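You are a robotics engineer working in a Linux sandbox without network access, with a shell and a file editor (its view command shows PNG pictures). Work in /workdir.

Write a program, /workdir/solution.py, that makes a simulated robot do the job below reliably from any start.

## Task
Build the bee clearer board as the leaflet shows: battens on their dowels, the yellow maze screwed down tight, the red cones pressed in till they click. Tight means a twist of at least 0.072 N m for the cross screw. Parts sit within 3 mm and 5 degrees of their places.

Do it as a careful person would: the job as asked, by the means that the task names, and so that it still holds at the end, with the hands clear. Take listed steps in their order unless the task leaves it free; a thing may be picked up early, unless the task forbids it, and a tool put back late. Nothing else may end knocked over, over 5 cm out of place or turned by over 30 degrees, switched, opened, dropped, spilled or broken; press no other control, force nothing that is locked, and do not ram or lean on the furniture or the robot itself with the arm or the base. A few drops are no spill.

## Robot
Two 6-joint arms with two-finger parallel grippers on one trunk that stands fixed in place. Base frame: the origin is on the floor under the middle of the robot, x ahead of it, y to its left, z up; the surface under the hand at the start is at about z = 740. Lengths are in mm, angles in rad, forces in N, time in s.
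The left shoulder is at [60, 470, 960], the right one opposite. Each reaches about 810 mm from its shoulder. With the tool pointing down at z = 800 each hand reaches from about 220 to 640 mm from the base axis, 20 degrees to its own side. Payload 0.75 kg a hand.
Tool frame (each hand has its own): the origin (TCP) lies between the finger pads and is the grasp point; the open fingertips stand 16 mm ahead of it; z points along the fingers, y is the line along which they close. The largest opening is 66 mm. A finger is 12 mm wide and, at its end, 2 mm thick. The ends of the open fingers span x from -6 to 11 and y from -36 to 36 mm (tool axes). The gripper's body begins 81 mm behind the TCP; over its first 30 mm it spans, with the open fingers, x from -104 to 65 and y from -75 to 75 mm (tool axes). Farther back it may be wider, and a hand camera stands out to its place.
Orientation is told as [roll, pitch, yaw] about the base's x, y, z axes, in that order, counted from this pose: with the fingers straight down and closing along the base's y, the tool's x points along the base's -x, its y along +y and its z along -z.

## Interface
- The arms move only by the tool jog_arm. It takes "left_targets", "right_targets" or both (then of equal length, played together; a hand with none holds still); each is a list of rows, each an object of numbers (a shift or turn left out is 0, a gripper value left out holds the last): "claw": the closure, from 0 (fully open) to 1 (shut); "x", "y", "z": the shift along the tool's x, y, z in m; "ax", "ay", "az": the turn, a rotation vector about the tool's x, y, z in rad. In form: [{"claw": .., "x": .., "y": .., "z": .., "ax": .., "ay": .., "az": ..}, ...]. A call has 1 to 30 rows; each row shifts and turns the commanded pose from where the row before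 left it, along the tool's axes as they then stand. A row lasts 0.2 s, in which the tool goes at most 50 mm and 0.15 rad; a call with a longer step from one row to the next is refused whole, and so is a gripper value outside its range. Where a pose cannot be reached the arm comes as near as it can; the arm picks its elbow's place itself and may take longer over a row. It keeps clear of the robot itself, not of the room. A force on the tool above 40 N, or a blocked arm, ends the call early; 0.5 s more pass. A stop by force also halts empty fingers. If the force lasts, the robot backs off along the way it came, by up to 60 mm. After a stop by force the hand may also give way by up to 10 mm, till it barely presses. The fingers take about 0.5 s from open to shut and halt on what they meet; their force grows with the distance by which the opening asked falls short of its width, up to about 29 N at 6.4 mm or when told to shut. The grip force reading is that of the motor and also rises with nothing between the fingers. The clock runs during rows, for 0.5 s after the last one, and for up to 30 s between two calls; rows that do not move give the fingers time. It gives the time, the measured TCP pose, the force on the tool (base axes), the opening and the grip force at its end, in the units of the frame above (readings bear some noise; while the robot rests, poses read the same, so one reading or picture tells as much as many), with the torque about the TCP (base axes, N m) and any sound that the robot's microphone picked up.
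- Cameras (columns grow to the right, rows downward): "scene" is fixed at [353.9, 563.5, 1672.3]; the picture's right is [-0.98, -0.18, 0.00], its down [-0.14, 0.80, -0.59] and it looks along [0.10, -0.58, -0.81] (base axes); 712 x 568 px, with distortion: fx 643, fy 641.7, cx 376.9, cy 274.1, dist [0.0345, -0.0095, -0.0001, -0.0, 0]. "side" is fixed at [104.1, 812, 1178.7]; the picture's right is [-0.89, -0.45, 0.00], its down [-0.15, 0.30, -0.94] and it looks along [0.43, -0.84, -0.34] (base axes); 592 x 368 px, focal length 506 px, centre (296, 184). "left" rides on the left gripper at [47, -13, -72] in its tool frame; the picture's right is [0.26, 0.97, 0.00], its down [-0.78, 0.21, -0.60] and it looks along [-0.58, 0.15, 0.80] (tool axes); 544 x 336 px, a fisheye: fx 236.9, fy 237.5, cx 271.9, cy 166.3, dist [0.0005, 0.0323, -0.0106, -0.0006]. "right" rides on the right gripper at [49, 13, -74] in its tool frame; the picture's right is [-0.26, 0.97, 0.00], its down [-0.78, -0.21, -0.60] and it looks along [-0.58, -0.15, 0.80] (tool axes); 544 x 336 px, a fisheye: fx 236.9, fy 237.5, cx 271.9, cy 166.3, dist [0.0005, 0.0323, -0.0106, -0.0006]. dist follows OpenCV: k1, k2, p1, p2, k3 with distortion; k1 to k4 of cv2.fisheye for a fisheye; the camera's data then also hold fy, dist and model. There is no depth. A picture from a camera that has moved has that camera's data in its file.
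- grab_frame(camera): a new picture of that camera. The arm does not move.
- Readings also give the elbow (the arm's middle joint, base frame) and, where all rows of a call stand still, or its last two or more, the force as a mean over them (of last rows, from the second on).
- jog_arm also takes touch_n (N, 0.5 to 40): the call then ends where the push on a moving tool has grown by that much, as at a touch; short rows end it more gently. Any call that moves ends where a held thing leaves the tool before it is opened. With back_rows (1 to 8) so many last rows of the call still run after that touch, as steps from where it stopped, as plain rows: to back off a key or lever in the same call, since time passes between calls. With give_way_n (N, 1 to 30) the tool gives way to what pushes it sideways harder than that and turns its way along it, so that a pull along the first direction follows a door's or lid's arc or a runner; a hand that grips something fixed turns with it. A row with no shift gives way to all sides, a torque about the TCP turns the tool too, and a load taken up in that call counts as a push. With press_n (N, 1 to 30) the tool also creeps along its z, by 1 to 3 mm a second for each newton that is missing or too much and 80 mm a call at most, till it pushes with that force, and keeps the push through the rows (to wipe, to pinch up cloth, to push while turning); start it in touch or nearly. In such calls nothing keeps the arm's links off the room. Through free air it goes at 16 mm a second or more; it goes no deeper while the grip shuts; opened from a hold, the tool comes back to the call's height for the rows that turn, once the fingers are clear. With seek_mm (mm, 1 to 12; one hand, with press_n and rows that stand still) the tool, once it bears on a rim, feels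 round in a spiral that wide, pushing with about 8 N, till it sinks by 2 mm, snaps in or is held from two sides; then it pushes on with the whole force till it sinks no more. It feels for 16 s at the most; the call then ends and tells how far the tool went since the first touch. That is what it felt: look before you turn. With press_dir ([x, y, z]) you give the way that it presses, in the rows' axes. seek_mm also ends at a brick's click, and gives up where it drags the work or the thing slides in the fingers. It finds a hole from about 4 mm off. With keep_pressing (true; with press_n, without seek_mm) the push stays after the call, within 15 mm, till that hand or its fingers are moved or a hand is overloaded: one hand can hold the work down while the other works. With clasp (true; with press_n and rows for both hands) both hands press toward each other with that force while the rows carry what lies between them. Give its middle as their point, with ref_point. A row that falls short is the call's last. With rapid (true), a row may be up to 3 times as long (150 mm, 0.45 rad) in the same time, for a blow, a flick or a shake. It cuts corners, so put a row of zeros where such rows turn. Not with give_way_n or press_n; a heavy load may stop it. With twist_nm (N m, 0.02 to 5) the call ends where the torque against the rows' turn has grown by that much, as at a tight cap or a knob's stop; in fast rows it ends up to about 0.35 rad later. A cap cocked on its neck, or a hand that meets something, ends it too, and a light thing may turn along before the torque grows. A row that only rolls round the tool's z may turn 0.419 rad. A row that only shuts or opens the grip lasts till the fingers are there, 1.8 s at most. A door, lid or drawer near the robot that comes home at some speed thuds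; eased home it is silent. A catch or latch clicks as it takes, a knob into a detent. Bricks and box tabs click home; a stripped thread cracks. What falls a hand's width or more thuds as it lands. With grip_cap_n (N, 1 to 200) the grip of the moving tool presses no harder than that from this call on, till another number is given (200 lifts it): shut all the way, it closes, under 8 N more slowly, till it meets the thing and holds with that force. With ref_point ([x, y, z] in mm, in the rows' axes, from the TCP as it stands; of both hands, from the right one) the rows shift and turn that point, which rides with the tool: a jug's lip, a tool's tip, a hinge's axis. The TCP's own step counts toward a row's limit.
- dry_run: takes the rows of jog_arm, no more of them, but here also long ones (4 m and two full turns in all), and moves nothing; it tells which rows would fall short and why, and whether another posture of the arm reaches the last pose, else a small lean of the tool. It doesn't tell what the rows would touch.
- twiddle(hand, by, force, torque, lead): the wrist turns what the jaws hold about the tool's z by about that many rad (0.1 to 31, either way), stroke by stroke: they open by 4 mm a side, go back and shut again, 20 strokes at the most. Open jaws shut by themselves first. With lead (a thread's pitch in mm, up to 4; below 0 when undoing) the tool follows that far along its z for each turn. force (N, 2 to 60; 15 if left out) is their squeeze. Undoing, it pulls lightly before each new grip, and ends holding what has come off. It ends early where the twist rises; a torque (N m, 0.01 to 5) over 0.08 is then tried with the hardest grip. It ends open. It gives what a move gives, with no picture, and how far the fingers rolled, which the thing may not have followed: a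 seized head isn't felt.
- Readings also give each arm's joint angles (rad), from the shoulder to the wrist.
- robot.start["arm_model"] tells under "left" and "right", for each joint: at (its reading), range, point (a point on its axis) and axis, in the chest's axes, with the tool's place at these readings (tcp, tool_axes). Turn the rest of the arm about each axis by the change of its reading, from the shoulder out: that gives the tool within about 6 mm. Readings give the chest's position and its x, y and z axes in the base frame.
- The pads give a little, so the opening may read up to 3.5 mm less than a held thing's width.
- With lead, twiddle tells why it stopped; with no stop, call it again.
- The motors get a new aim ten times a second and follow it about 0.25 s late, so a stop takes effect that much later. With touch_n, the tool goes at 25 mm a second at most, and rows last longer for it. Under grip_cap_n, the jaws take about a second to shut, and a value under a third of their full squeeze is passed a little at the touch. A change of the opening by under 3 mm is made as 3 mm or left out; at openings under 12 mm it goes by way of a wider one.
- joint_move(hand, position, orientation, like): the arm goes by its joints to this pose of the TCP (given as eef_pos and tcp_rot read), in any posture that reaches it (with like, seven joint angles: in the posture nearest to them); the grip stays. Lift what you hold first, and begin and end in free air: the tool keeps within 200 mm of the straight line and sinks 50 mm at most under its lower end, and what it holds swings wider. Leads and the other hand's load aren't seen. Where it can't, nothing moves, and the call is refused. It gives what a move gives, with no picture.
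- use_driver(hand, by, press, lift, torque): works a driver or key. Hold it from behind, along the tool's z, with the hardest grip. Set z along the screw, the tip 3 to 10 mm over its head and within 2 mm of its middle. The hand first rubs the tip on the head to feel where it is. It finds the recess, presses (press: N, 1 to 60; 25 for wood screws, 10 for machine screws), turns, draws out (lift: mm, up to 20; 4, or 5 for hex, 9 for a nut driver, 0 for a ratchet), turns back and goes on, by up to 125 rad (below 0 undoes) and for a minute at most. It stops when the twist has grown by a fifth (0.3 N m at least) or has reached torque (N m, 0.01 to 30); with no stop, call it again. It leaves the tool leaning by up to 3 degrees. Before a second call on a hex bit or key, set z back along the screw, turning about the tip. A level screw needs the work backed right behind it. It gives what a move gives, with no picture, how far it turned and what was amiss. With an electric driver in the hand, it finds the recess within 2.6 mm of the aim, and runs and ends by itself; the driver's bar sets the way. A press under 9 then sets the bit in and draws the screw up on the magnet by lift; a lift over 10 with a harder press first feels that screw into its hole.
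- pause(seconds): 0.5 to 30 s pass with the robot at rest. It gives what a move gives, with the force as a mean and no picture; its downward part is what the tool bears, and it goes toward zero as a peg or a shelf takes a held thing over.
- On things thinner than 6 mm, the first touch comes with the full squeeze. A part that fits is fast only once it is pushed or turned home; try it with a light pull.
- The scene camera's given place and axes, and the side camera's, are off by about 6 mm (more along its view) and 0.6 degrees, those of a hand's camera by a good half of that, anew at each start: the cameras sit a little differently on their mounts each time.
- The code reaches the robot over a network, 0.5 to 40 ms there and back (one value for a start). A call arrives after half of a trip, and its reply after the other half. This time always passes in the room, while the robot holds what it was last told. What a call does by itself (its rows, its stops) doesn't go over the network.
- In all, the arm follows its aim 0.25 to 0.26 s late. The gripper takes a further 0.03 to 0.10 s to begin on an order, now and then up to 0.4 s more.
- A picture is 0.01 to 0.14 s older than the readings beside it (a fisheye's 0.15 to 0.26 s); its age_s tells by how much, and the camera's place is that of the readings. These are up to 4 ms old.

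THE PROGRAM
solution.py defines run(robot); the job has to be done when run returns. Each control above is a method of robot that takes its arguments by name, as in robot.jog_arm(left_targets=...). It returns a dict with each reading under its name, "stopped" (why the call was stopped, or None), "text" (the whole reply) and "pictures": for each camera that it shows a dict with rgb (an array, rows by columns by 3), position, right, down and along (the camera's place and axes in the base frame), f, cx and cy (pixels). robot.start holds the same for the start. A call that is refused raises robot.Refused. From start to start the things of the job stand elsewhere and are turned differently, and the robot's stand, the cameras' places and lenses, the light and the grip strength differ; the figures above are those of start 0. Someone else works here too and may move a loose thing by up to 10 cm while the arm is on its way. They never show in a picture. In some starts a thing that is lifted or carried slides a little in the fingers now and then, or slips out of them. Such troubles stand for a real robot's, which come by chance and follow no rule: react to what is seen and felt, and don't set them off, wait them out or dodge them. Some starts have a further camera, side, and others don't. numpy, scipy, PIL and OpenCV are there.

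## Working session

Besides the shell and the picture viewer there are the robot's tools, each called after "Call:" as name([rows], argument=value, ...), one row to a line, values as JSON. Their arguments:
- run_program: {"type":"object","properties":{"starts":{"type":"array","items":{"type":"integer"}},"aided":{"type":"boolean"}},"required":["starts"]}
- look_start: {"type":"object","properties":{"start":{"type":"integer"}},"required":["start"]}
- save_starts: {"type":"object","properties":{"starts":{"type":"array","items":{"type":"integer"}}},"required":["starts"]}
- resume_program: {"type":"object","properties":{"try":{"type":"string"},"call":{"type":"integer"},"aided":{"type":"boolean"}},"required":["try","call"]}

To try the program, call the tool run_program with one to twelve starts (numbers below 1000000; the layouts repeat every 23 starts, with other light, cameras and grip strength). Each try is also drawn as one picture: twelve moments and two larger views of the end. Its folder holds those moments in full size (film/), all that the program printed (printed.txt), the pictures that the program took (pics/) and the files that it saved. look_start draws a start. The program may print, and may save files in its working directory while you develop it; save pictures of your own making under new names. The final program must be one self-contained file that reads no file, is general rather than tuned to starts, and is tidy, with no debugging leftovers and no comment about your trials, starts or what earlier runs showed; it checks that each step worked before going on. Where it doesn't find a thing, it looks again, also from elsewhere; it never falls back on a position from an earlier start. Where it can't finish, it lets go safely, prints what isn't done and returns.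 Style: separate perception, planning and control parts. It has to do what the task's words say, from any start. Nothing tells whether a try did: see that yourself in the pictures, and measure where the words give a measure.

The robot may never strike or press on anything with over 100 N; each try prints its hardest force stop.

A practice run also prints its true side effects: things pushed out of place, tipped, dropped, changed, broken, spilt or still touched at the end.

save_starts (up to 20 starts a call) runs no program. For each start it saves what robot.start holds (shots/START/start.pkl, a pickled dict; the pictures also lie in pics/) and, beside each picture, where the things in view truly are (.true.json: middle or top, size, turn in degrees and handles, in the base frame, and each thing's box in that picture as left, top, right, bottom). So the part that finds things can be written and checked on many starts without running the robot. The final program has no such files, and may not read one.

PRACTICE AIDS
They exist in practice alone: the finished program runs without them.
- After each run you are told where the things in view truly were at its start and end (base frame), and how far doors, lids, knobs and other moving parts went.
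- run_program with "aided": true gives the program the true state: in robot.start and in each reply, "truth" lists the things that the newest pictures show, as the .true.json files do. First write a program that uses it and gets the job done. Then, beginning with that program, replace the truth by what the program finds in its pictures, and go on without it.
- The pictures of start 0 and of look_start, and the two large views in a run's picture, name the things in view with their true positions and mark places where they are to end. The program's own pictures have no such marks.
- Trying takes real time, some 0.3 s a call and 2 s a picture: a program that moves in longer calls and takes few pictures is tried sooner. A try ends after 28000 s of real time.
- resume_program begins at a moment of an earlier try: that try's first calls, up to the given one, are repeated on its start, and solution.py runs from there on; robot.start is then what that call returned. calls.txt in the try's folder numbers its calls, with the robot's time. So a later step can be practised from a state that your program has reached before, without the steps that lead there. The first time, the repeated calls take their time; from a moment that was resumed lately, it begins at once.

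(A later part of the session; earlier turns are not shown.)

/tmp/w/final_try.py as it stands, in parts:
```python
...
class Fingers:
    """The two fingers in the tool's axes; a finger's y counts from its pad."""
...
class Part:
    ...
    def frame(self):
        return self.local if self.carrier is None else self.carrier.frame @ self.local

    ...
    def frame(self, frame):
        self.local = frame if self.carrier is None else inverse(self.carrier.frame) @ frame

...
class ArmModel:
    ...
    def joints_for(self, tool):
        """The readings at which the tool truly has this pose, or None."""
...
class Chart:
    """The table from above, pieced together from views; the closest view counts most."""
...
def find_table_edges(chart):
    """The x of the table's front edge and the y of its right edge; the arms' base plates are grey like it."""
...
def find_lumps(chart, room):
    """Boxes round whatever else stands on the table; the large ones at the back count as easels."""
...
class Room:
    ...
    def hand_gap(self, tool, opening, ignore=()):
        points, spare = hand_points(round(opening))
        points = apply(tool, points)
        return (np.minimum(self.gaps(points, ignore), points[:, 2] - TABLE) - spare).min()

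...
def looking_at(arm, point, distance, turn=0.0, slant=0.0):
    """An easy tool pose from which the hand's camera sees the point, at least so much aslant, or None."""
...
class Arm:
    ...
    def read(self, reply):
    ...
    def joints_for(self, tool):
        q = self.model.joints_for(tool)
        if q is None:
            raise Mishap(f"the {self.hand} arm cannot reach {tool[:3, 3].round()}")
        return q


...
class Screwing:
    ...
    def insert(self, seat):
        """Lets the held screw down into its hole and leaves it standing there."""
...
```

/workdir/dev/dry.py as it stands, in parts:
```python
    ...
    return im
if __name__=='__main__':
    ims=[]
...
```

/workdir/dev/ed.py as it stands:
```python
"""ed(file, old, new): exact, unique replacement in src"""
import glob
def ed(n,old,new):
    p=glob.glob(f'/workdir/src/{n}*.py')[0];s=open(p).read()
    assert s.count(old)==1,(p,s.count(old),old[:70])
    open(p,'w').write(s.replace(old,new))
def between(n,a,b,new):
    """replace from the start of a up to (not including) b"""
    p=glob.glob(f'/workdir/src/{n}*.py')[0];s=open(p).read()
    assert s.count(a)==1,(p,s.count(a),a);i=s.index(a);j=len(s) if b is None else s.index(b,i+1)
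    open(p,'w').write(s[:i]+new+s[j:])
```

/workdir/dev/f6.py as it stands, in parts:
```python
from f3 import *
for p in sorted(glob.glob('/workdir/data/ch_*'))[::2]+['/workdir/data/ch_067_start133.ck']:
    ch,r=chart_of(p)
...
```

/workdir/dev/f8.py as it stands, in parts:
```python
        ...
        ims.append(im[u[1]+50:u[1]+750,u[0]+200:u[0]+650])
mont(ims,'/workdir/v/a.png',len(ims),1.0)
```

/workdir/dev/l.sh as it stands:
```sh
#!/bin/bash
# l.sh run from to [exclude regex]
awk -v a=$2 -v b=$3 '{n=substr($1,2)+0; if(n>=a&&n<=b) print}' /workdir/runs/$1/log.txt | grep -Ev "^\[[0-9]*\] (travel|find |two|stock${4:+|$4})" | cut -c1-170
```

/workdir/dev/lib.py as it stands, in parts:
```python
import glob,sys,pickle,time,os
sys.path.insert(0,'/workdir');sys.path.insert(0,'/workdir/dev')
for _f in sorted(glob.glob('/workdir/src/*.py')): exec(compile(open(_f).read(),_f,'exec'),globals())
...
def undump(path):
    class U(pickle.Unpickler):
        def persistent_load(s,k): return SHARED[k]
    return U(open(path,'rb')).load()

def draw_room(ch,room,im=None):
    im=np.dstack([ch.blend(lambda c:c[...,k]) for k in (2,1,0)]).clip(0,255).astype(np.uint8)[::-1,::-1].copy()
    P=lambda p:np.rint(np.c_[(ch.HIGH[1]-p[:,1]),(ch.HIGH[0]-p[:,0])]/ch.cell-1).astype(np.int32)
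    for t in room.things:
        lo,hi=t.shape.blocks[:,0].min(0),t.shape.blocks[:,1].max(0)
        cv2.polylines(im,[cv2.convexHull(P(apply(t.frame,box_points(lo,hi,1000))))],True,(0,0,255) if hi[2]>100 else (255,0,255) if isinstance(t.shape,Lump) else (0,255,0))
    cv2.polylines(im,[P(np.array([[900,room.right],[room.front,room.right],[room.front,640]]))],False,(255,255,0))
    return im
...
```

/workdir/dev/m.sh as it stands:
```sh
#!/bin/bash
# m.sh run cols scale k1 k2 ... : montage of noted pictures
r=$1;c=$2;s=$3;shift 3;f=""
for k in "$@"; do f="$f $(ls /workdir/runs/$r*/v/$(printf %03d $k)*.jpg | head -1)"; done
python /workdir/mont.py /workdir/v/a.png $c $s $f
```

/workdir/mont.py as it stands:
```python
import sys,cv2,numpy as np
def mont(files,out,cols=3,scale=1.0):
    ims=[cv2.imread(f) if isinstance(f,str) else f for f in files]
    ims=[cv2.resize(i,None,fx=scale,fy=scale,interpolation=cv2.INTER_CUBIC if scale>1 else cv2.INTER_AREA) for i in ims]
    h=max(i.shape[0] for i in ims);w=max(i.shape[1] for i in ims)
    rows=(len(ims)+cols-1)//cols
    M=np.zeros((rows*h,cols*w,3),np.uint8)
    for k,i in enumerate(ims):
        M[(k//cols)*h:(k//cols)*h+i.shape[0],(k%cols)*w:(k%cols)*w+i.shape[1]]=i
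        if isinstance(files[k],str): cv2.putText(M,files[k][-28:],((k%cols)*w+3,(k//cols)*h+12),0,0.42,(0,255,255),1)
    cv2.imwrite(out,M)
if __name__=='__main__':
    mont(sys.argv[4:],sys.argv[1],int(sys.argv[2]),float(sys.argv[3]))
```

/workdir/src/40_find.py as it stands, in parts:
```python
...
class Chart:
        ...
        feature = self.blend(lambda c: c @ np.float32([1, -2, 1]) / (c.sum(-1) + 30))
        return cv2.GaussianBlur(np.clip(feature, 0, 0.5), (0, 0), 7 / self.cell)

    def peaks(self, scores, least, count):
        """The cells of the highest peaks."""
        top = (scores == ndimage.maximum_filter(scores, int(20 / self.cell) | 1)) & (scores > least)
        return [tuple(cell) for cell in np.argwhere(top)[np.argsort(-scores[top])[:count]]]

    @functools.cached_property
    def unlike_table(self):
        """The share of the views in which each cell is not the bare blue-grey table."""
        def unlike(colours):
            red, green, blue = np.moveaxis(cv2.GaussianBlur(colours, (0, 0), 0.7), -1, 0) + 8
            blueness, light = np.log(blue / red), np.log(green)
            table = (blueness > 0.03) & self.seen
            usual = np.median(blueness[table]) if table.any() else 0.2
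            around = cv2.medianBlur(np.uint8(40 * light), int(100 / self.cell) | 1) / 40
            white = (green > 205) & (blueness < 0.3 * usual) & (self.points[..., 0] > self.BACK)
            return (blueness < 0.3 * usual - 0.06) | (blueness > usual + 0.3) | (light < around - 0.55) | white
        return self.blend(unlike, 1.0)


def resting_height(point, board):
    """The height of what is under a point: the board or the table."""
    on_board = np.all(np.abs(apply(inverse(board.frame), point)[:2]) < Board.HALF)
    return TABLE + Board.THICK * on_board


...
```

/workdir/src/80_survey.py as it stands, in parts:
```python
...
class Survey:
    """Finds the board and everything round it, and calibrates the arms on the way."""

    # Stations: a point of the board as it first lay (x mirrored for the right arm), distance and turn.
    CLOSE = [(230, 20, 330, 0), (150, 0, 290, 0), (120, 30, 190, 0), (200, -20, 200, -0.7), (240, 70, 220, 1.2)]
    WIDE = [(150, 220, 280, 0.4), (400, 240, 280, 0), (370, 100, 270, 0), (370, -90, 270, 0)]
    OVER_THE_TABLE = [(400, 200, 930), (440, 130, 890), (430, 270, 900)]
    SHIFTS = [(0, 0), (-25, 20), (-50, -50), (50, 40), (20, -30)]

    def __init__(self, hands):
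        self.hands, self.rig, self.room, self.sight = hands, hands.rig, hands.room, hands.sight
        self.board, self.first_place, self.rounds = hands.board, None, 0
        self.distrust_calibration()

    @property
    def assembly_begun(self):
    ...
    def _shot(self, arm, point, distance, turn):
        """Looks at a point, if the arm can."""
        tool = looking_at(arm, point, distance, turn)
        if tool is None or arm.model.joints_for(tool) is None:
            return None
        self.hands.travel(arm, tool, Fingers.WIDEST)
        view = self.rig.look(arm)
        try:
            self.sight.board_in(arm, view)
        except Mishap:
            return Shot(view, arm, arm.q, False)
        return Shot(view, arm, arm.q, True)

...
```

```bash
cd /workdir; python - <<'E'
import sys;sys.path.insert(0,'/workdir/dev')
from ed import *
between('40','    @functools.cached_property\n    def unlike_table','def resting_height','''    @functools.cached_property
    def unlike_table(self):
        """The share of the views in which each cell is not the bare table, the bluest large thing in a view."""
        x, y = self.points[..., 0], self.points[..., 1]
        middle, shares = (x > 350) & (x < 700) & (np.abs(y) < 550), []
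        for colours, sharpness in zip(self.colours, self.sharpness):
            red, green, blue = np.moveaxis(cv2.GaussianBlur(colours, (0, 0), 0.7), -1, 0) + 8
            blueness, light = np.log(blue / red), np.log(green)
            table = middle & (sharpness > 0.06) & (blueness > -0.28) & (red < 235)
            blueness -= np.percentile(blueness[table], 70) if table.any() else 0.1
            around = cv2.medianBlur(np.uint8(40 * light), int(100 / self.cell) | 1) / 40
            white = (green > 205) & (blueness < -0.1) & (x > self.BACK)
            shares.append((blueness < -0.17) | (blueness > 0.3) | (light < around - 0.55) | white)
        return (self.sharpness * shares).sum(0) / (self.sharpness.sum(0) + 0.03)


''')
ed('80','SHIFTS = [(0, 0), (-25, 20), (-50, -50), (50, 40), (20, -30)]','SHIFTS = [(0, 0), (-25, 20), (-50, -50), (-10, 45), (-5, -30)]')
ed('80','''        """Looks at a point, if the arm can."""
        tool = looking_at(arm, point, distance, turn)
        if tool is None or arm.model.joints_for(tool) is None:
            return None
''','''        """Looks at a point, or somewhat to its left where the wall is in the way, if the arm can."""
        tools = [looking_at(arm, point + (0, aside, 0), distance, turn) for aside in (0, 25, 50)]
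        tool = next((tool for tool in tools if tool is not None and arm.model.joints_for(tool) is not None
                     and self.room.hand_gap(tool, Fingers.WIDEST) > 5), None)
        if tool is None:
            return None
''')
E
cat > dev/f3.py <<'E'
from lib import *
cv2.setNumThreads(1)
def chart_of(p):
    views,r=undump(p)
    for v in views: v.rgb=v.rgb.astype(np.float32)
    return Chart(views),r
if __name__=='__main__':
  ims=[]
  for p in sorted(glob.glob('/workdir/data/ch_*')):
    ch,r=chart_of(p);old=(r.front,r.right);r.things=[t for t in r.things if not isinstance(t.shape,Lump)];r.front,r.right=e=find_table_edges(ch);r.things+=find_lumps(ch,r)
    if np.abs(np.subtract(e,old)).max()>3: print(p[-12:],np.array(e),np.array(old))
    im=draw_room(ch,r);cv2.putText(im,p[-6:-3],(5,230),0,0.7,(0,255,255),2);ims.append(im)
  mont(ims,'/workdir/v/a.png',5,0.75)
E
python dev/f3.py
```

```text
_start127.ck [ 290. -616.] [ 203. -619.]
_start133.ck [ 335. -568.] [338. 158.]
```

View /workdir/v/a.png

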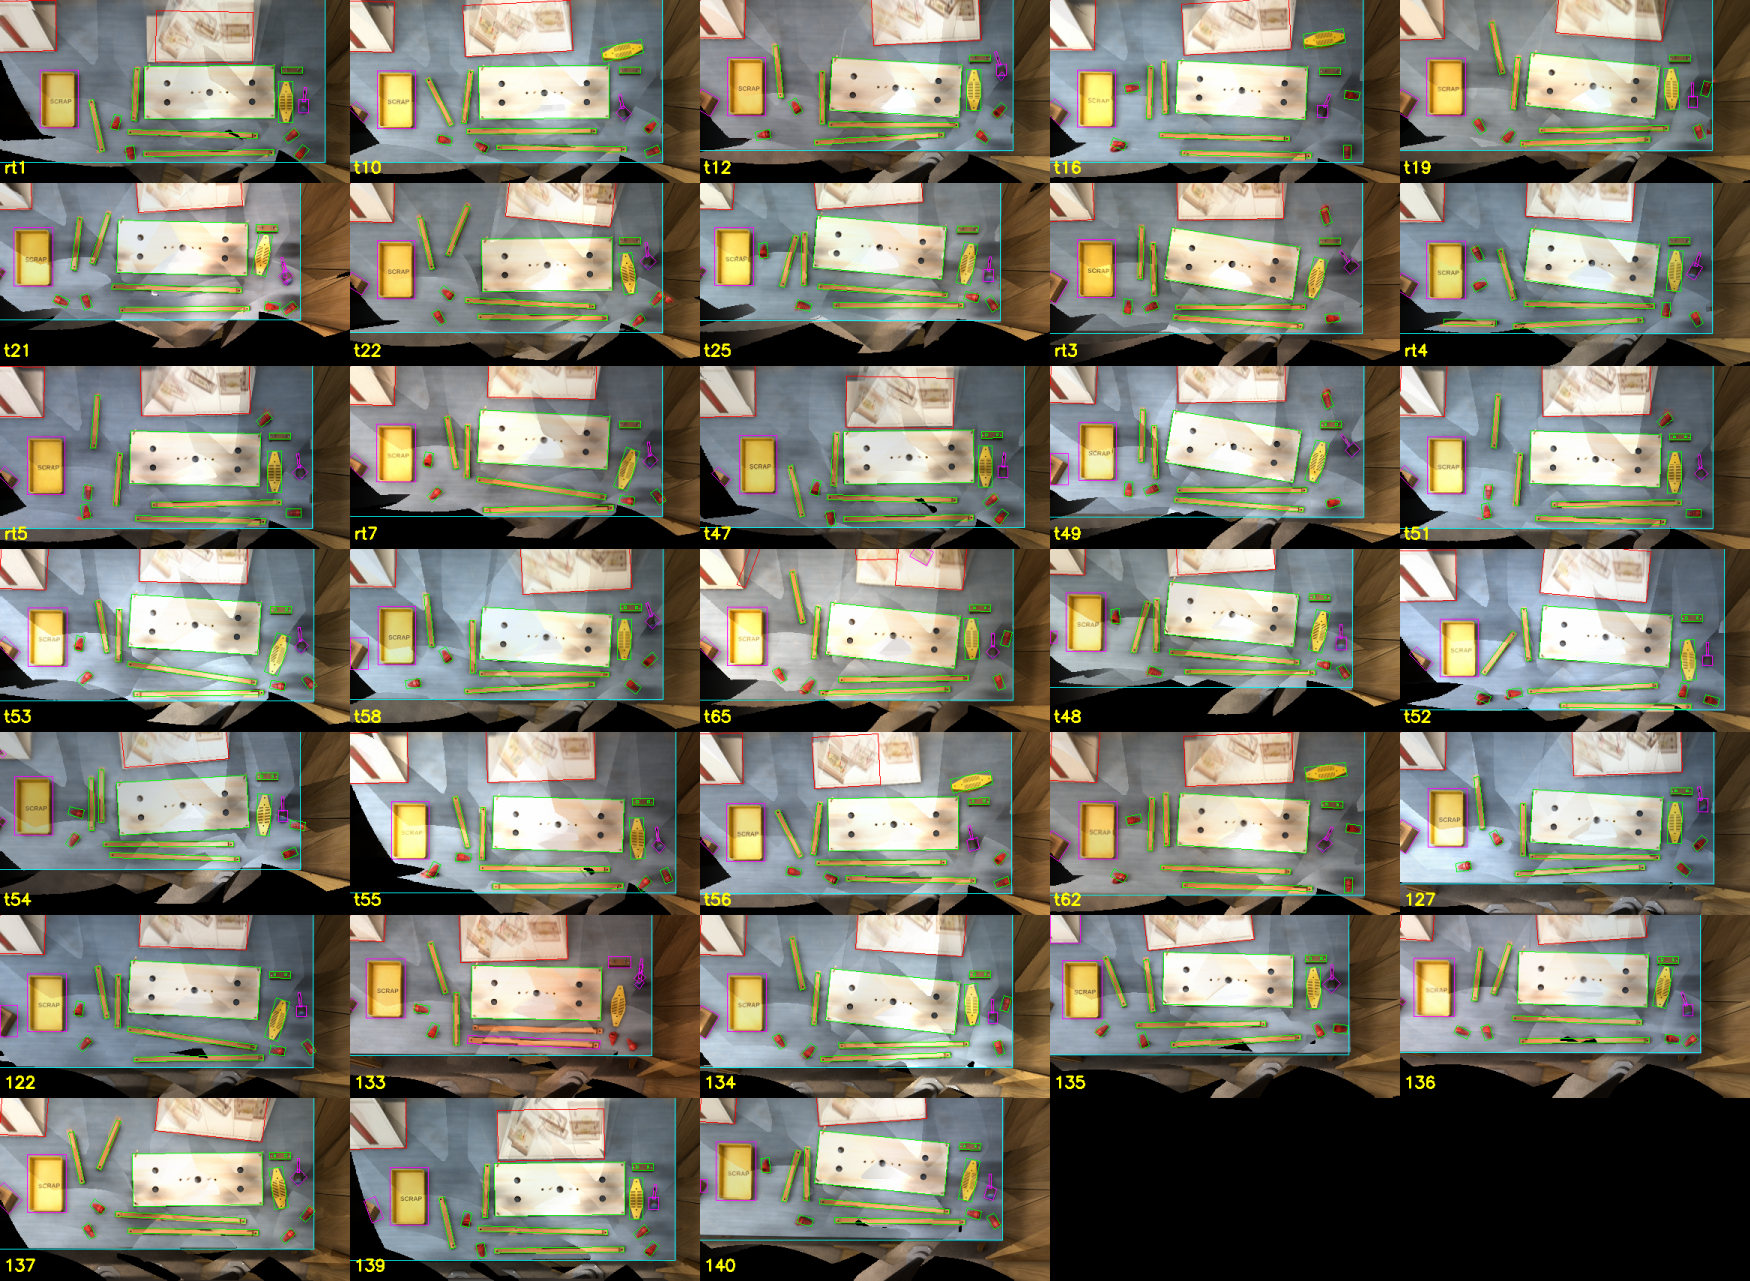

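```bash
cd /workdir; cat > dev/f10.py <<'E'
from f3 import *
import lib,inspect
src=open('/workdir/src/40_find.py').read()
a=src.index('    @functools.cached_property\n    def unlike_table');b=src.index('def resting_height')
body='\n'.join(l[4:] for l in src[a:b].split('\n')[1:])
variants=[('-0.1','205','-0.17'),('-0.05','205','-0.17'),('-0.06','190','-0.15'),('-0.075','170','-0.14')]
for p in sorted(glob.glob('/workdir/data/ch_*')):
    ch,r=chart_of(p);r.things=[t for t in r.things if not isinstance(t.shape,Lump)];out=[]
    for w,g,u in variants:
        ns=dict(vars(lib));exec(body.replace('blueness < -0.1)',f'blueness < {w})').replace('green > 205',f'green > {g}').replace('-0.17',u),ns)
        ch.__dict__['unlike_table']=ns['unlike_table'](ch);r.front,r.right=find_table_edges(ch);L=find_lumps(ch,r)
        e=[int(t.shape.blocks[0,1,1]-t.shape.blocks[0,0,1]) for t in L if len(t.shape.blocks)>1 and t.frame[1,3]<350]
        out.append(f"{e} {len(L)}".ljust(20))
    print(p[-6:-3],*out)
E
python dev/f10.py
```

```text
rt1 [387] 5              [387] 5              [396] 5              [394] 5             
t10 [430] 6              [430] 6              [431] 6              [431] 6             
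t12 [430] 7              [433] 7              [430] 6              [430] 6             
t16 [430] 6              [430] 6              [433] 6              [433] 6             
t19 [428] 6              [431] 6              [434] 6              [431] 6             
t21 [418] 8              [424] 8              [424] 8              [424] 9             
t22 [423] 6              [429] 6              [429] 6              [426] 6             
t25 [425] 6              [428] 6              [428] 6              [427] 6             
rt3 [423] 6              [426] 6              [427] 6              [430] 6             
rt4 [427] 6              [427] 6              [430] 6              [430] 6             
rt5 [435] 6              [435] 6              [436] 6              [436] 7             
rt7 [433] 6              [433] 6              [436] 6              [438] 6             
t47 [430] 6              [430] 6              [426] 6              [426] 6             
t49 [433] 6              [433] 6              [433] 6              [430] 6             
t51 [433] 6              [433] 6              [433] 6              [436] 6             
t53 [433] 6              [433] 6              [433] 6              [439] 6             
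t58 [436] 6              [436] 6              [439] 6              [439] 6             
t65 [271, 166] 8         [422] 7              [416] 6              [370, 84] 7         
t48 [391] 6              [430] 6              [430] 6              [434] 6             
t52 [428] 6              [428] 6              [433] 6              [431] 6             
t54 [416] 6              [416] 6              [416] 6              [416] 6             
t55 [433] 5              [433] 5              [433] 5              [433] 7             
t56 [265] 6              [431] 6              [431] 6              [431] 6             
t62 [433] 6              [433] 6              [433] 6              [430] 6             
127 [436] 6              [436] 6              [439] 6              [439] 6             
122 [430] 6              [430] 6              [433] 6              [433] 6             
133 [429] 10             [429] 10             [433] 10             [433] 10            
134 [430] 6              [433] 6              [433] 6              [433] 6             
135 [428] 5              [428] 5              [429] 5              [432] 6             
136 [434] 6              [434] 6              [434] 6              [434] 6             
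137 [431] 6              [431] 6              [431] 6              [434] 6             
139 [427] 6              [430] 6              [430] 6              [430] 6             
140 [430] 6              [430] 6              [430] 6              [431] 6             
```

```bash
cd /workdir; sed -i 's/white = (green > 205) \& (blueness < -0.1) /white = (green > 190) \& (blueness < -0.06) /; s/(blueness < -0.17) |/(blueness < -0.15) |/' src/40_find.py; grep -n "white\|-0.15" src/40_find.py; dev/l.sh 067_start137 120 420 "board #" | cut -c1-175 | head -120
```

```text
74:            white = (green > 190) & (blueness < -0.06) & (x > self.BACK)
75:            shares.append((blueness < -0.15) | (blueness > 0.3) | (light < around - 0.55) | white)
[122] long batten #50 0.98 82 w0.95 (7.0 -3.3 0.2 -1.1 -0.7 -2.1)
[123] long batten #51 0.99 153 w0.91 (0.1 0.6 -2.0 -4.6 -3.6 1.0)
[126] reached (-0.6 0.4 -0.5 1.7 -3.1 -1.4) (0.4 -0.5 -0.0 3.5 -5.4 -0.5)
[127] shut 19.20 19.00 24.90 24.90
[132] long batten #52 0.97 129 w0.96 (-0.4 0.9 0.1 -0.1 -14.6 -2.2)
[133] long batten #54 0.98 92 w0.94 (0.1 0.4 0.9 -2.0 -22.2 0.0)
[135] long batten #56 0.96 129 w0.95 (-0.4 0.0 -0.3 1.6 -3.8 -2.0)
[136] long batten #58 0.97 92 w0.89 (0.0 0.0 0.4 -0.3 -10.9 -0.2)
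[143] peck (-0.1 -0.2 0.0) (-0.5 -0.4 0.0) (0.1 0.3 -1.5) (0.4 -0.2 -2.0)
[144] down (0.4 0.5 10.9) (1.9 0.0 10.9) (0.5 0.7 2.0) (-1.1 -1.1 1.3)
[145] home (-0.0 0.6 0.1) (2.6 0.6 0.8) (-5.6 5.3 4.7) (-0.9 -0.4 9.4)
[150] long batten #61 1.00 60 w0.95 (0.1 0.3 -0.3 -1.7 -0.7 -0.2)
[150] sits long batten (0.2)
[153] long batten #63 0.94 55 w0.75 (0.3 0.1 -0.2 2.2 -1.9 -0.4)
[153] sits long batten (0.4)
[154] CK t=252 cpu=47 wall=334
[154] WORK left short batten (709.7 204.2 738.9)
[154] fit left 2.54 19.87
[157] short batten #64 0.98 136 w0.93 (-1.1 -0.1 0.2 4.9 -3.6 -1.4)
[160] reached (-0.4 0.7 -0.2 -5.7 3.5 4.0)
[161] shut 19.00 25.00
[164] short batten #65 0.87 94 w0.70 (-0.4 0.2 0.5 -5.1 -7.2 3.5)
[164] short batten #66 0.88 95 w0.73 (-0.4 0.2 0.5 -6.2 -7.0 3.5)
[167] over (3.7 -4.5 22.1 3.5 -5.0 30.2) (-1.0 0.6 -2.1)
[168] landed (-0.5 -5.4 9.4 -0.5 -5.4 9.4) (-2.1 2.5 1.9)
[171] home (3.0 -2.6 4.9 3.0 -2.2 7.1) (1.9 -3.7 -2.0)
[177] short batten #71 0.89 92 w0.74 (-1.5 -7.4 1.9 -17.4 -57.7 -54.8)
[177] sits short batten (0.4 14.4)
[179] short batten #73 0.90 113 w0.88 (0.4 -6.2 3.2 -21.8 -59.2 -52.8)
[179] sits short batten (0.8 13.5)
[179] MISHAP the short batten does not sit on its seat
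[181] CK t=311 cpu=56 wall=409
[208] CK t=356 cpu=73 wall=478
[208] WORK left short batten (396.4 136.6 748.7)
[208] fit left 0.00 10.09
[210] short batten #88 0.85 89 w0.83 (11.3 2.8 1.9 -3.3 -10.5 21.6)
[213] reached (-0.4 0.8 -0.9 3.8 2.9 -1.0)
[214] shut 19.00 25.00
[217] short batten #89 0.97 70 w0.94 (-2.1 0.2 0.7 -29.3 -16.7 -3.2)
[219] over (3.0 -4.5 21.8 2.8 -4.6 30.9) (1.3 0.3 -0.7)
[220] landed (-1.2 -7.3 11.7 -1.2 -8.2 11.4) (-3.9 3.7 6.1)
[223] home (0.6 0.4 1.1 0.6 -1.3 1.3) (2.3 -3.7 -2.9)
[227] short batten #92 1.00 118 w0.94 (-0.8 -0.5 4.8 -62.5 47.4 0.8)
[227] sits short batten (4.7 0.2)
[229] short batten #94 0.76 93 w0.19 (1.1 -3.0 7.9 28.7 35.5 5.3)
[231] short batten #96 0.76 98 w0.35 (-1.2 -2.6 6.0 51.6 56.8 -1.8)
[231] MISHAP the short batten does not sit on its seat
[233] CK t=416 cpu=76 wall=547
[273] CK t=513 cpu=118 wall=696
[273] WORK left short batten (391.3 142.1 751.0)
[273] fit left 0.00 9.95
[275] short batten #124 0.59 62 w0.55 (2.7 5.7 0.6 -1.2 -1.1 -30.9)
[275] short batten #125 0.59 62 w0.55 (3.0 5.8 0.4 -1.1 -0.8 -30.9)
[275] MISHAP the short batten is not seen where it was
[278] CK t=522 cpu=119 wall=703
[299] MISHAP stopped in row 25 (right hand): the force on the tool passed its limit at 40 N (the readings are from after the stop); the commanded pose is now the measured
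[301] CK t=560 cpu=122 wall=739
[304] mount (46.2 -11.1 -69.4) 0.97
[307] mount (47.4 18.5 -72.8) 0.97
[373] CK t=696 cpu=162 wall=903
[373] WORK left short batten (656.4 331.6 739.2)
[373] fit left 0.32 20.02
[375] short batten #172 0.98 97 w0.94 (0.9 -0.8 -2.2 2.3 -0.1 -11.4)
[378] reached (0.4 0.5 0.3 0.4 -1.1 4.1)
[379] shut 19.00 24.60
[382] short batten #173 0.96 61 w0.79 (0.7 0.0 1.5 -11.2 -4.1 3.2)
[386] over (4.3 -5.9 22.8 4.0 -5.9 32.9) (-1.1 1.2 2.5)
[387] landed (6.0 -7.7 22.7 6.0 -8.0 27.1) (-7.5 8.3 22.9)
[390] short batten #175 0.95 61 w0.73 (0.3 0.1 0.3 6.5 32.9 1.4)
[392] over (6.8 -5.3 21.9 6.5 -5.8 31.0) (-0.1 0.3 -0.6)
[393] landed (2.6 -8.4 23.7 2.6 -8.7 27.7) (-8.7 9.2 25.6)
[396] short batten #177 0.93 56 w0.64 (0.0 -0.1 0.0 -3.6 33.1 -9.6)
[397] over (10.9 -5.8 23.2 10.7 -5.3 32.1) (1.1 -0.7 2.9)
[398] landed (0.1 -10.7 24.0 0.0 -10.2 28.2) (-8.2 8.3 23.6)
[401] short batten #179 0.93 56 w0.64 (0.0 -0.1 -0.1 2.5 34.9 -5.8)
[405] over (15.2 -3.7 22.9 14.9 -3.4 32.1) (-0.8 1.7 0.2)
[406] landed (-1.1 -11.1 23.7 -1.1 -12.7 29.2) (-8.4 7.3 24.0)
[407] MISHAP the short batten does not go between the long ones
[410] short batten #181 0.80 46 w0.63 (-0.2 0.1 -0.4 -9.5 41.6 3.7)
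[410] short batten #182 0.85 50 w0.63 (8.9 2.6 -1.3 8.6 62.4 12.0)
[412] put (1.4 -3.3 2.4 -8.1 -8.4 -3.1)
[417] CK t=790 cpu=169 wall=1031
[417] END t=790 cpu=169 wall=1031
```

```bash
cd /workdir; dev/m.sh 067_start137 3 0.55 66 71 73 89 92 124; dev/l.sh 067_start134 150 400 "board #" | grep -v "long batten" | cut -c1-175 | head -70
```

```text
[151] short batten #64 0.83 91 w0.81 (2.3 0.9 -2.1 6.5 -1.7 -8.4)
[154] reached (0.6 0.7 0.1 2.1 0.6 0.4)
[155] shut 18.90 26.90
[158] short batten #65 0.91 61 w0.89 (-0.4 0.2 0.1 -5.2 7.0 2.9)
[159] over (3.2 -6.1 22.6 3.0 -5.6 31.2) (1.2 0.4 1.2)
[160] landed (0.1 -5.8 9.6 0.1 -5.4 9.3) (-2.0 3.7 1.7)
[163] home (0.8 -2.9 5.4 0.8 -2.1 6.8) (2.8 -3.6 -1.9)
[167] short batten #68 0.95 115 w0.94 (0.8 -0.7 2.7 -18.0 30.6 11.7)
[167] sits short batten (2.8 0.7)
[171] MISHAP the short batten does not sit on its seat
[173] CK t=305 cpu=50 wall=427
[226] CK t=397 cpu=82 wall=559
[226] WORK left short batten (700.5 251.4 740.3)
[226] fit left 2.53 19.88
[228] short batten #104 0.87 113 w0.86 (1.2 0.3 -1.0 4.2 0.7 -4.2)
[235] reached (0.6 0.9 1.3 5.3 -2.3 0.9)
[236] shut 18.90 27.40
[239] short batten #105 0.74 69 w0.68 (1.1 0.1 2.0 -1.8 -7.3 -1.0)
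[239] short batten #106 0.74 71 w0.69 (1.0 0.1 2.0 -0.9 -7.1 -1.2)
[243] over (5.0 -5.6 24.5 4.7 -5.1 34.6) (-0.4 1.2 6.0)
[244] landed (6.7 -7.9 22.8 6.7 -7.8 27.7) (-5.6 8.3 27.0)
[247] short batten #108 0.72 65 w0.64 (-0.9 -0.2 -3.2 -2.7 70.4 -2.1)
[247] short batten #109 0.72 65 w0.64 (-0.9 -0.2 -3.2 -3.2 70.2 -2.1)
[251] over (7.9 -4.5 22.7 7.7 -4.6 31.2) (-1.8 2.7 2.7)
[252] landed (1.4 -4.9 13.6 1.4 -2.7 15.0) (-6.3 9.1 16.3)
[255] short batten #111 0.71 70 w0.67 (-0.2 0.6 9.8 -12.4 -144.2 7.8)
[255] short batten #112 0.71 70 w0.67 (-0.1 0.6 9.8 -16.9 -144.6 7.4)
[259] over (12.1 -7.1 23.9 11.8 -7.3 33.9) (-4.3 4.0 9.4)
[260] landed (4.8 -11.4 24.3 4.7 -10.3 29.7) (-5.6 8.8 25.9)
[263] short batten #114 0.76 71 w0.70 (-0.5 -1.1 -3.1 7.0 61.8 -15.3)
[263] short batten #115 0.76 71 w0.70 (-0.5 -1.0 -3.1 8.6 61.8 -15.5)
[267] over (16.5 -3.0 22.2 16.3 -0.9 30.6) (-0.6 3.9 0.5)
[268] landed (-3.4 -7.2 14.1 -3.4 -5.5 15.6) (-6.2 8.6 14.6)
[269] MISHAP the short batten does not go between the long ones
[272] short batten #117 0.87 90 w0.82 (-0.2 0.7 9.7 15.0 -141.0 11.2)
[272] short batten #118 0.87 90 w0.82 (-0.2 0.7 9.8 13.7 -141.9 10.9)
[276] CK t=516 cpu=110 wall=760
[303] CK t=564 cpu=128 wall=827
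[303] WORK left short batten (396.4 123.7 749.5)
[303] fit left 0.00 9.86
[305] short batten #135 0.80 86 w0.78 (-1.0 4.0 0.9 -3.2 3.4 -42.5)
[308] reached (0.2 0.5 -0.8 2.3 -2.0 2.5)
[309] shut 18.90 26.80
[312] short batten #136 0.87 59 w0.84 (-0.2 0.0 0.0 -1.2 73.6 -3.6)
[312] short batten #137 0.90 61 w0.87 (10.4 0.4 -2.1 -14.8 96.0 4.7)
[313] over (2.7 -5.0 22.3 2.5 -5.2 30.5) (0.9 1.0 1.9)
[314] landed (-1.6 -5.6 8.7 -1.6 -4.5 8.2) (-3.2 3.4 2.6)
[317] home (0.8 -1.8 1.9 0.8 -1.5 2.4) (3.5 -3.2 -3.6)
[321] short batten #140 1.00 124 w0.90 (0.3 0.2 -0.6 11.5 -3.2 -1.4)
[321] sits short batten (0.1 0.3)
[322] CK t=618 cpu=133 wall=883
[322] WORK right short batten (697.6 248.0 738.6)
[322] shift short batten left 6.12 (449.0 -88.0 749.0) 0.00
[324] short batten #141 0.95 117 w0.90 (-0.0 0.7 0.2 3.6 1.8 -0.8)
[329] reached (0.5 0.3 0.7 1.4 -1.5 -2.3)
[330] shut 18.90 27.30
[331] MISHAP stopped in row 4 (left hand): the held thing left the tool; the commanded pose is now the measured one
[334] CK t=636 cpu=135 wall=899
[361] CK t=683 cpu=152 wall=964
[361] WORK right short batten (693.1 246.9 739.0)
[361] shift short batten left 5.58 (431.0 -70.0 749.0) 0.00
[363] short batten #158 0.91 119 w0.90 (0.4 0.5 0.2 4.1 0.2 -3.1)
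[367] reached (-0.6 -0.1 0.7 -4.4 4.0 -1.5)
[368] shut 18.90 26.90
[371] short batten #159 0.84 84 w0.82 (-0.5 2.4 -2.0 21.5 -5.0 -0.9)
[371] short batten #160 0.84 84 w0.83 (-0.5 2.4 -2.0 22.4 -6.0 -0.8)
[373] put (-1.0 -1.1 0.8 0.4 -4.3 -6.6)
[375] CK t=726 cpu=159 wall=1009
[375] WORK right short batten (431.0 -70.0 749.0)
[375] fit right 0.31 0.00
```

View /workdir/v/a.png

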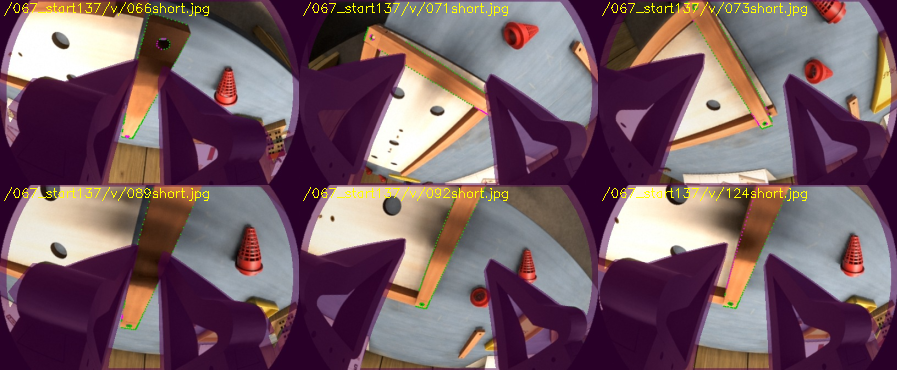

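```bash
cd /workdir; for r in runs/06[13467]_*; do grep -h "\] home (.*(\|sits short\|\] landed" $r/log.txt | python -c "
import sys,re
out=[];st=None
for l in sys.stdin:
    v=re.findall(r'\(([^)]*)\)',l)
    if 'landed' in l: st='L';a=v[0].split();out.append('| L %s,%s,%s,%s'%(a[1],a[2],a[4],a[5]))
    elif 'home' in l and st=='L': st='H';a=v[0].split();out.append('H %s,%s,%s,%s'%(a[0],a[1],a[2],a[5]))
    elif 'sits' in l and st=='H': st=None;m=max(map(float,v[0].split()));out.append('ok' if m<2 else 'BAD '+v[0])
print('$(basename $r | cut -c10-)',*out)"; done | cut -c1-210
```

```text
80 | L -4.4,9.4,-5.4,9.4 H 2.1,-1.2,4.3,5.9 ok | L -5.3,9.0,-5.0,9.2 H 3.2,-1.2,3.6,5.9 ok
82 | L -3.8,8.9,-4.2,8.3 H 1.2,0.8,3.5,4.0 ok | L -5.5,8.9,-7.1,8.0 H -0.1,-1.3,1.4,1.1 ok
83 | L -4.5,8.8,-5.2,8.9 H 0.4,-0.5,1.3,1.8 ok | L -4.5,9.3,-5.2,8.5 H 0.1,0.7,1.5,2.3 ok
84 | L -5.0,9.8,-6.5,10.4 H 0.9,-1.2,3.5,5.0 ok | L -4.3,10.0,-4.3,10.1 H 1.4,-1.1,4.5,5.7 ok
86 | L -7.1,15.2,-6.3,15.8 | L -7.8,15.4,-7.8,16.1 | L -6.5,15.7,-6.0,15.2 | L -7.4,15.4,-7.9,15.2
87 | L -3.2,8.1,-3.1,8.3 H 1.7,-0.2,1.9,3.4 ok | L -5.2,9.2,-5.0,8.7 H -0.1,-1.5,4.5,5.3 BAD 0.3 6.4 | L -4.4,9.4,-4.4,8.8 H 0.0,-1.6,1.0,1.8 ok
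89 | L -2.8,8.5,-3.1,8.4 H 3.1,1.6,3.6,6.0 ok | L -5.3,9.3,-4.3,9.2 H 1.9,-1.3,6.0,6.6 ok
91 | L -5.1,9.7,-5.7,9.9 H 2.5,-1.7,5.6,7.1 ok | L -3.6,8.7,-4.6,8.4 H 1.2,-0.3,1.5,2.9 ok
109 | L -5.4,10.5,-4.1,10.0 H 1.3,-0.2,3.9,4.3 ok | L -5.3,9.7,-4.7,9.1 H 0.6,-1.5,4.1,5.2 ok
70 | L -5.8,8.9,-5.8,8.3 H 0.7,-1.5,2.4,3.7 ok | L -5.2,8.9,-5.8,8.6 H 1.5,0.5,1.3,1.8 ok
71 | L -4.7,8.5,-4.9,8.8 H 0.3,-0.8,4.7,5.3 ok | L -4.4,9.4,-4.0,10.2 H 2.1,-2.7,4.1,5.7 ok
72 | L -5.2,8.9,-5.6,9.1 H 2.8,-2.3,3.3,4.8 ok | L -4.1,8.7,-4.1,9.0 H 1.2,-0.7,1.6,1.5 ok
76 | L -5.4,8.5,-5.6,8.6 H 1.7,-1.9,4.7,6.8 ok | L -5.7,9.3,-5.8,10.2 H 2.7,-2.1,2.0,3.0 ok
81 | L -4.9,8.7,-4.2,8.5 H 0.3,-1.3,0.8,0.7 ok | L -3.5,8.8,-3.5,9.1 H 0.6,1.7,0.9,0.9 ok
85 | L -4.3,7.8,-4.6,8.4 H 2.4,-2.0,4.2,5.6 ok | L -4.2,9.5,-3.6,9.4 H 0.0,0.9,2.3,1.8 ok
88 | L -5.3,9.1,-5.1,8.5 H 2.7,-1.0,4.6,6.1 ok | L -5.2,9.1,-5.0,8.6 H 1.3,-1.0,2.2,4.3 ok
100 | L -3.8,8.9,-3.0,8.4 H 1.6,1.5,2.8,2.9 ok | L -4.7,9.4,-4.7,8.8 H 2.3,-2.5,4.3,5.9 ok
101 | L -5.6,8.9,-5.8,9.3 H 2.1,-1.3,2.8,4.3 ok | L -5.1,8.4,-5.5,8.0 H 0.4,-0.2,1.9,2.9 ok
102 | L -5.9,8.5,-5.9,8.9 H 0.6,-1.2,1.5,2.0 ok | L -3.9,8.6,-2.3,7.5 H -1.1,0.7,1.7,1.3 ok
108 | L -4.3,8.5,-4.9,8.8 H 2.3,-0.5,4.0,4.7 ok | L -4.8,8.7,-5.8,8.2 H -0.1,-1.1,2.7,2.1 ok
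113 | L -4.1,9.7,-2.6,10.1 H 4.0,-0.8,5.1,7.1 ok | L -4.5,9.2,-4.6,8.9 H 1.2,-0.7,5.3,7.1 ok
92 | L -4.9,8.8,-4.2,8.9 H 2.4,-2.1,5.1,6.5 ok | L -5.2,8.0,-6.5,7.3 H -3.7,-0.6,1.4,0.6 ok
93 | L -5.6,8.8,-3.8,8.3 H -0.4,-2.6,1.7,1.8 ok | L -5.3,8.3,-4.3,7.7 H 0.1,1.6,2.5,3.2 ok
96 | L -5.6,9.3,-4.8,8.2 H 1.2,-0.9,3.8,3.8 ok | L -5.4,8.9,-5.0,9.0 H 1.9,-0.5,1.8,3.8 ok
97 | L -2.6,8.2,-2.2,7.6 H 1.0,1.0,1.9,1.5 ok | L -5.3,7.5,-5.0,7.7 H 0.9,-1.6,1.6,2.2 ok
98 | L -5.1,8.5,-4.3,8.7 H 1.4,0.2,1.0,1.9 ok | L -4.8,9.0,-4.6,8.0 H 1.8,-0.0,0.6,0.8 ok
117 | L -5.1,8.8,-6.5,8.3 H 1.7,-1.1,3.1,4.7 ok | L -5.3,9.5,-5.3,10.0 H 2.3,-0.1,2.8,4.3 ok
118 | L -4.0,8.0,-3.6,8.1 H 1.8,-0.3,4.0,4.9 ok | L -4.9,8.3,-5.7,8.2 H 0.4,-0.9,1.2,1.2 ok
121 | L -5.1,10.2,-5.0,9.7 H 2.9,1.9,2.1,3.0 ok | L -6.3,10.3,-6.7,10.5 H 1.0,-1.8,2.6,2.7 ok
122
126 | L -4.2,8.6,-4.5,7.5 H 2.1,0.7,2.0,3.2 ok | L -5.5,8.3,-6.1,8.3 H 1.2,-0.8,2.4,3.3 ok
127
128 | L -5.0,9.6,-5.0,9.8 H 2.6,0.2,2.5,3.9 ok | L -4.1,8.6,-5.7,9.2 H 1.1,-0.1,1.5,2.8 ok
129 | L -6.2,8.2,-5.8,7.9 H 0.5,-0.6,2.0,2.9 ok | L -4.7,8.7,-5.4,8.8 H 0.6,-0.9,0.7,1.4 ok
130 | L -6.1,10.5,-5.8,10.1 H 1.0,-1.9,4.2,5.1 ok | L -4.0,9.7,-4.3,9.3 H 3.3,-0.5,5.2,7.7 ok
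132 | L -4.7,8.0,-3.5,8.5 H -0.2,0.4,2.1,3.1 ok | L -4.7,9.8,-4.6,10.2 H 2.0,-1.2,3.7,5.3 ok
122 | L -2.5,8.3,-1.9,7.6 H 2.1,-0.3,3.9,5.1 ok | L -5.0,8.1,-6.0,8.3 H 2.4,-1.2,1.9,2.5 ok
127 | L -4.0,8.8,-3.6,9.0 H 0.6,0.3,3.2,3.9 ok | L -5.7,8.3,-5.9,7.8 H -1.8,0.3,-0.5,-1.3 ok
133
134 | L -5.8,9.6,-5.4,9.3 H 0.8,-2.9,5.4,6.8 BAD 2.8 0.7 | L -7.9,22.8,-7.8,27.7 | L -4.9,13.6,-2.7,15.0 | L -11.4,24.3,-10.3,29.7 | L -7.2,14.1,-5.5,15.6 | L -5.6,8.7,-4.5,8.2 H 0.8,-1.8,1.9,2.4 ok | L -4.0,10
135 | L -3.3,8.8,-3.2,8.5 H 2.2,0.3,3.5,4.5 ok | L -5.8,9.7,-4.6,9.7 H 1.1,-1.1,2.6,3.8 ok
136 | L -5.8,9.8,-5.1,9.4 H 2.5,-2.0,5.8,7.0 ok | L -6.8,13.2,-7.8,14.4 | L -5.9,9.0,-7.3,7.9 H 1.1,-0.5,5.5,5.8 ok
137 | L -5.4,9.4,-5.4,9.4 H 3.0,-2.6,4.9,7.1 BAD 0.4 14.4 | L -7.3,11.7,-8.2,11.4 H 0.6,0.4,1.1,1.3 BAD 4.7 0.2 | L -7.7,22.7,-8.0,27.1 | L -8.4,23.7,-8.7,27.7 | L -10.7,24.0,-10.2,28.2 | L -11.1,23.7,-12.7,29.
138 | L -6.0,9.3,-4.3,9.1 H 3.2,-1.9,2.5,3.6 ok | L -5.1,8.4,-5.7,8.4 H 1.1,-0.8,1.3,1.3 ok
139 | L -6.6,9.4,-6.2,8.4 H 0.3,-0.7,3.8,3.6 ok | L -5.0,9.5,-4.1,10.1 H 0.5,-0.8,1.8,1.6 ok
140 | L -4.9,8.9,-4.8,8.6 H 2.8,-0.4,1.3,3.5 ok | L -3.5,9.4,-3.8,8.0 H 2.7,-1.4,5.7,7.3 ok
```

```bash
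cd /workdir; grep -n "def squared_up" -A14 src/*.py | cut -d- -f3- ; grep -n "^class Part" -A40 src/20_shapes.py | cut -d- -f2-; grep -h "find short\|stock" runs/067_start134/log.txt | awk '{n=substr($1,2)+0; if(n>170&&n<310) print}' | cut -c1-120;  grep -h "find short\|stock" runs/067_start137/log.txt | awk '{n=substr($1,2)+0; if(n>170) print}' | cut -c1-120
```

```text
src/20_shapes.py:345:def squared_up(shape, frame):
    """Of the poses that look alike, a long batten's with its x to the left and a tilted cone's with its y level."""
    if shape is LONG and frame[1, 0] < 0:
        return frame @ pose(axes=rot_z(np.pi))
    if shape is not CONE or tilt_of(frame) < 0.15:
        return frame
    return pose(frame[:3, 3], rot_z(heading_of(frame[:3, 2])) @ rot_y(tilt_of(frame)))


def lying_cone(point, heading):
    """A cone that lies with its band over a point of a level face, the tip towards heading."""
    axes = rot_z(heading) @ rot_y(Cone.LYING_TILT)
    return pose(point + Cone.LYING_HEIGHT * EZ - 10 * axes[:, 2] * (1, 1, 0), axes)


297:class Part:
    """A thing and where it is thought to be. It may ride on a carrier: the board or a hand."""

    def __init__(self, shape, local, carrier=None):
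        self.shape, self.local, self.carrier = shape, local, carrier
        self.seat = None                    # its place on the board, once it is fitted there

    @property
    def frame(self):
        return self.local if self.carrier is None else self.carrier.frame @ self.local

    @frame.setter
    def frame(self, frame):
        self.local = frame if self.carrier is None else inverse(self.carrier.frame) @ frame

    def ride(self, carrier):
        frame, self.carrier = self.frame, carrier
        self.frame = frame


def hidden(eye, points, parts):
    """Which points the parts hide from the eye, or touch. The board blurs only those on its rim."""
    result = np.zeros(len(points), bool)
    for part in parts:
        to_local = inverse(part.frame)
        local = apply(to_local, points)
        result |= blocked(apply(to_local, eye), local, part.shape.blocks, -0.9 if part.shape is BOARD else 0.9)
        if part.shape is BOARD:
            result |= (np.abs(local[:, 2]) < 4) & (np.abs((np.abs(local[:, :2]) - Board.HALF).max(1)) < 3)
    return result


class Assembly:
    """The board with the parts that are fitted to it, as one shape."""

    def __init__(self, fitted):
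        self.pieces = [Part(BOARD, pose())] + [Part(part.shape, part.local) for part in fitted]

    def edges(self, eye):
        visible = []
        for piece in self.pieces:
[200] find short batten 0.54 (704.0 251.0) 0.95
[200] find short batten 0.46 (548.0 512.0) 0.50
[200] stock #88 287.00 -610.00 board (400.9 -103.4) long  (495.9 -102.7) long  (305.9 -104.1) screw (661.7 -480.8) screw
[226] find short batten 0.52 (704.0 254.0) 0.97
[226] find short batten 0.45 (551.0 512.0) 0.00
[226] find short batten 0.42 (539.0 392.0) 0.00
[226] stock #103 287.00 -610.00 board (400.1 -103.7) long  (495.1 -103.1) long  (305.1 -104.2) screw (661.7 -480.8) scre
[303] find short batten 0.53 (701.0 248.0) 0.91
[303] find short batten 0.48 (548.0 512.0) 0.51
[303] find short batten 0.39 (539.0 395.0) 0.00
[303] find short batten 0.39 (404.0 128.0) 0.92
[303] stock #134 287.00 -610.00 board (396.5 -110.2) long  (491.5 -110.2) long  (301.5 -110.3) screw (661.7 -480.8) scre
[208] find short batten 0.54 (662.0 335.0) 0.94
[208] find short batten 0.43 (560.0 512.0) 0.00
[208] find short batten 0.39 (545.0 389.0) 0.00
[208] find short batten 0.36 (398.0 131.0) 0.95
[208] stock #87 296.00 -613.00 board (397.3 -104.6) long  (302.3 -105.2) long  (492.3 -104.0) screw (667.8 -483.3) screw
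[260] find short batten 0.49 (659.0 332.0) 0.94
[260] find short batten 0.47 (545.0 389.0) 0.00
[260] find short batten 0.46 (560.0 512.0) 0.00
[260] find short batten 0.36 (395.0 143.0) 0.80
[260] stock #111 296.00 -613.00 board (397.5 -104.5) long  (302.5 -105.1) long  (492.5 -103.9) screw (667.8 -483.3) scre
[347] find short batten 0.55 (659.0 332.0) 0.94
[347] find short batten 0.48 (554.0 509.0) 0.51
[347] find short batten 0.38 (548.0 389.0) 0.00
[347] stock #156 296.00 -610.00 board (396.7 -103.2) long  (301.7 -103.9) long  (491.7 -102.5) screw (667.8 -483.3) scre
[373] find short batten 0.53 (656.0 332.0) 0.91
[373] find short batten 0.46 (554.0 509.0) 0.54
[373] find short batten 0.38 (548.0 389.0) 0.00
[373] stock #171 296.00 -610.00 board (397.0 -103.7) long  (302.0 -104.4) long  (492.0 -103.0) screw (667.8 -483.3) scre
```

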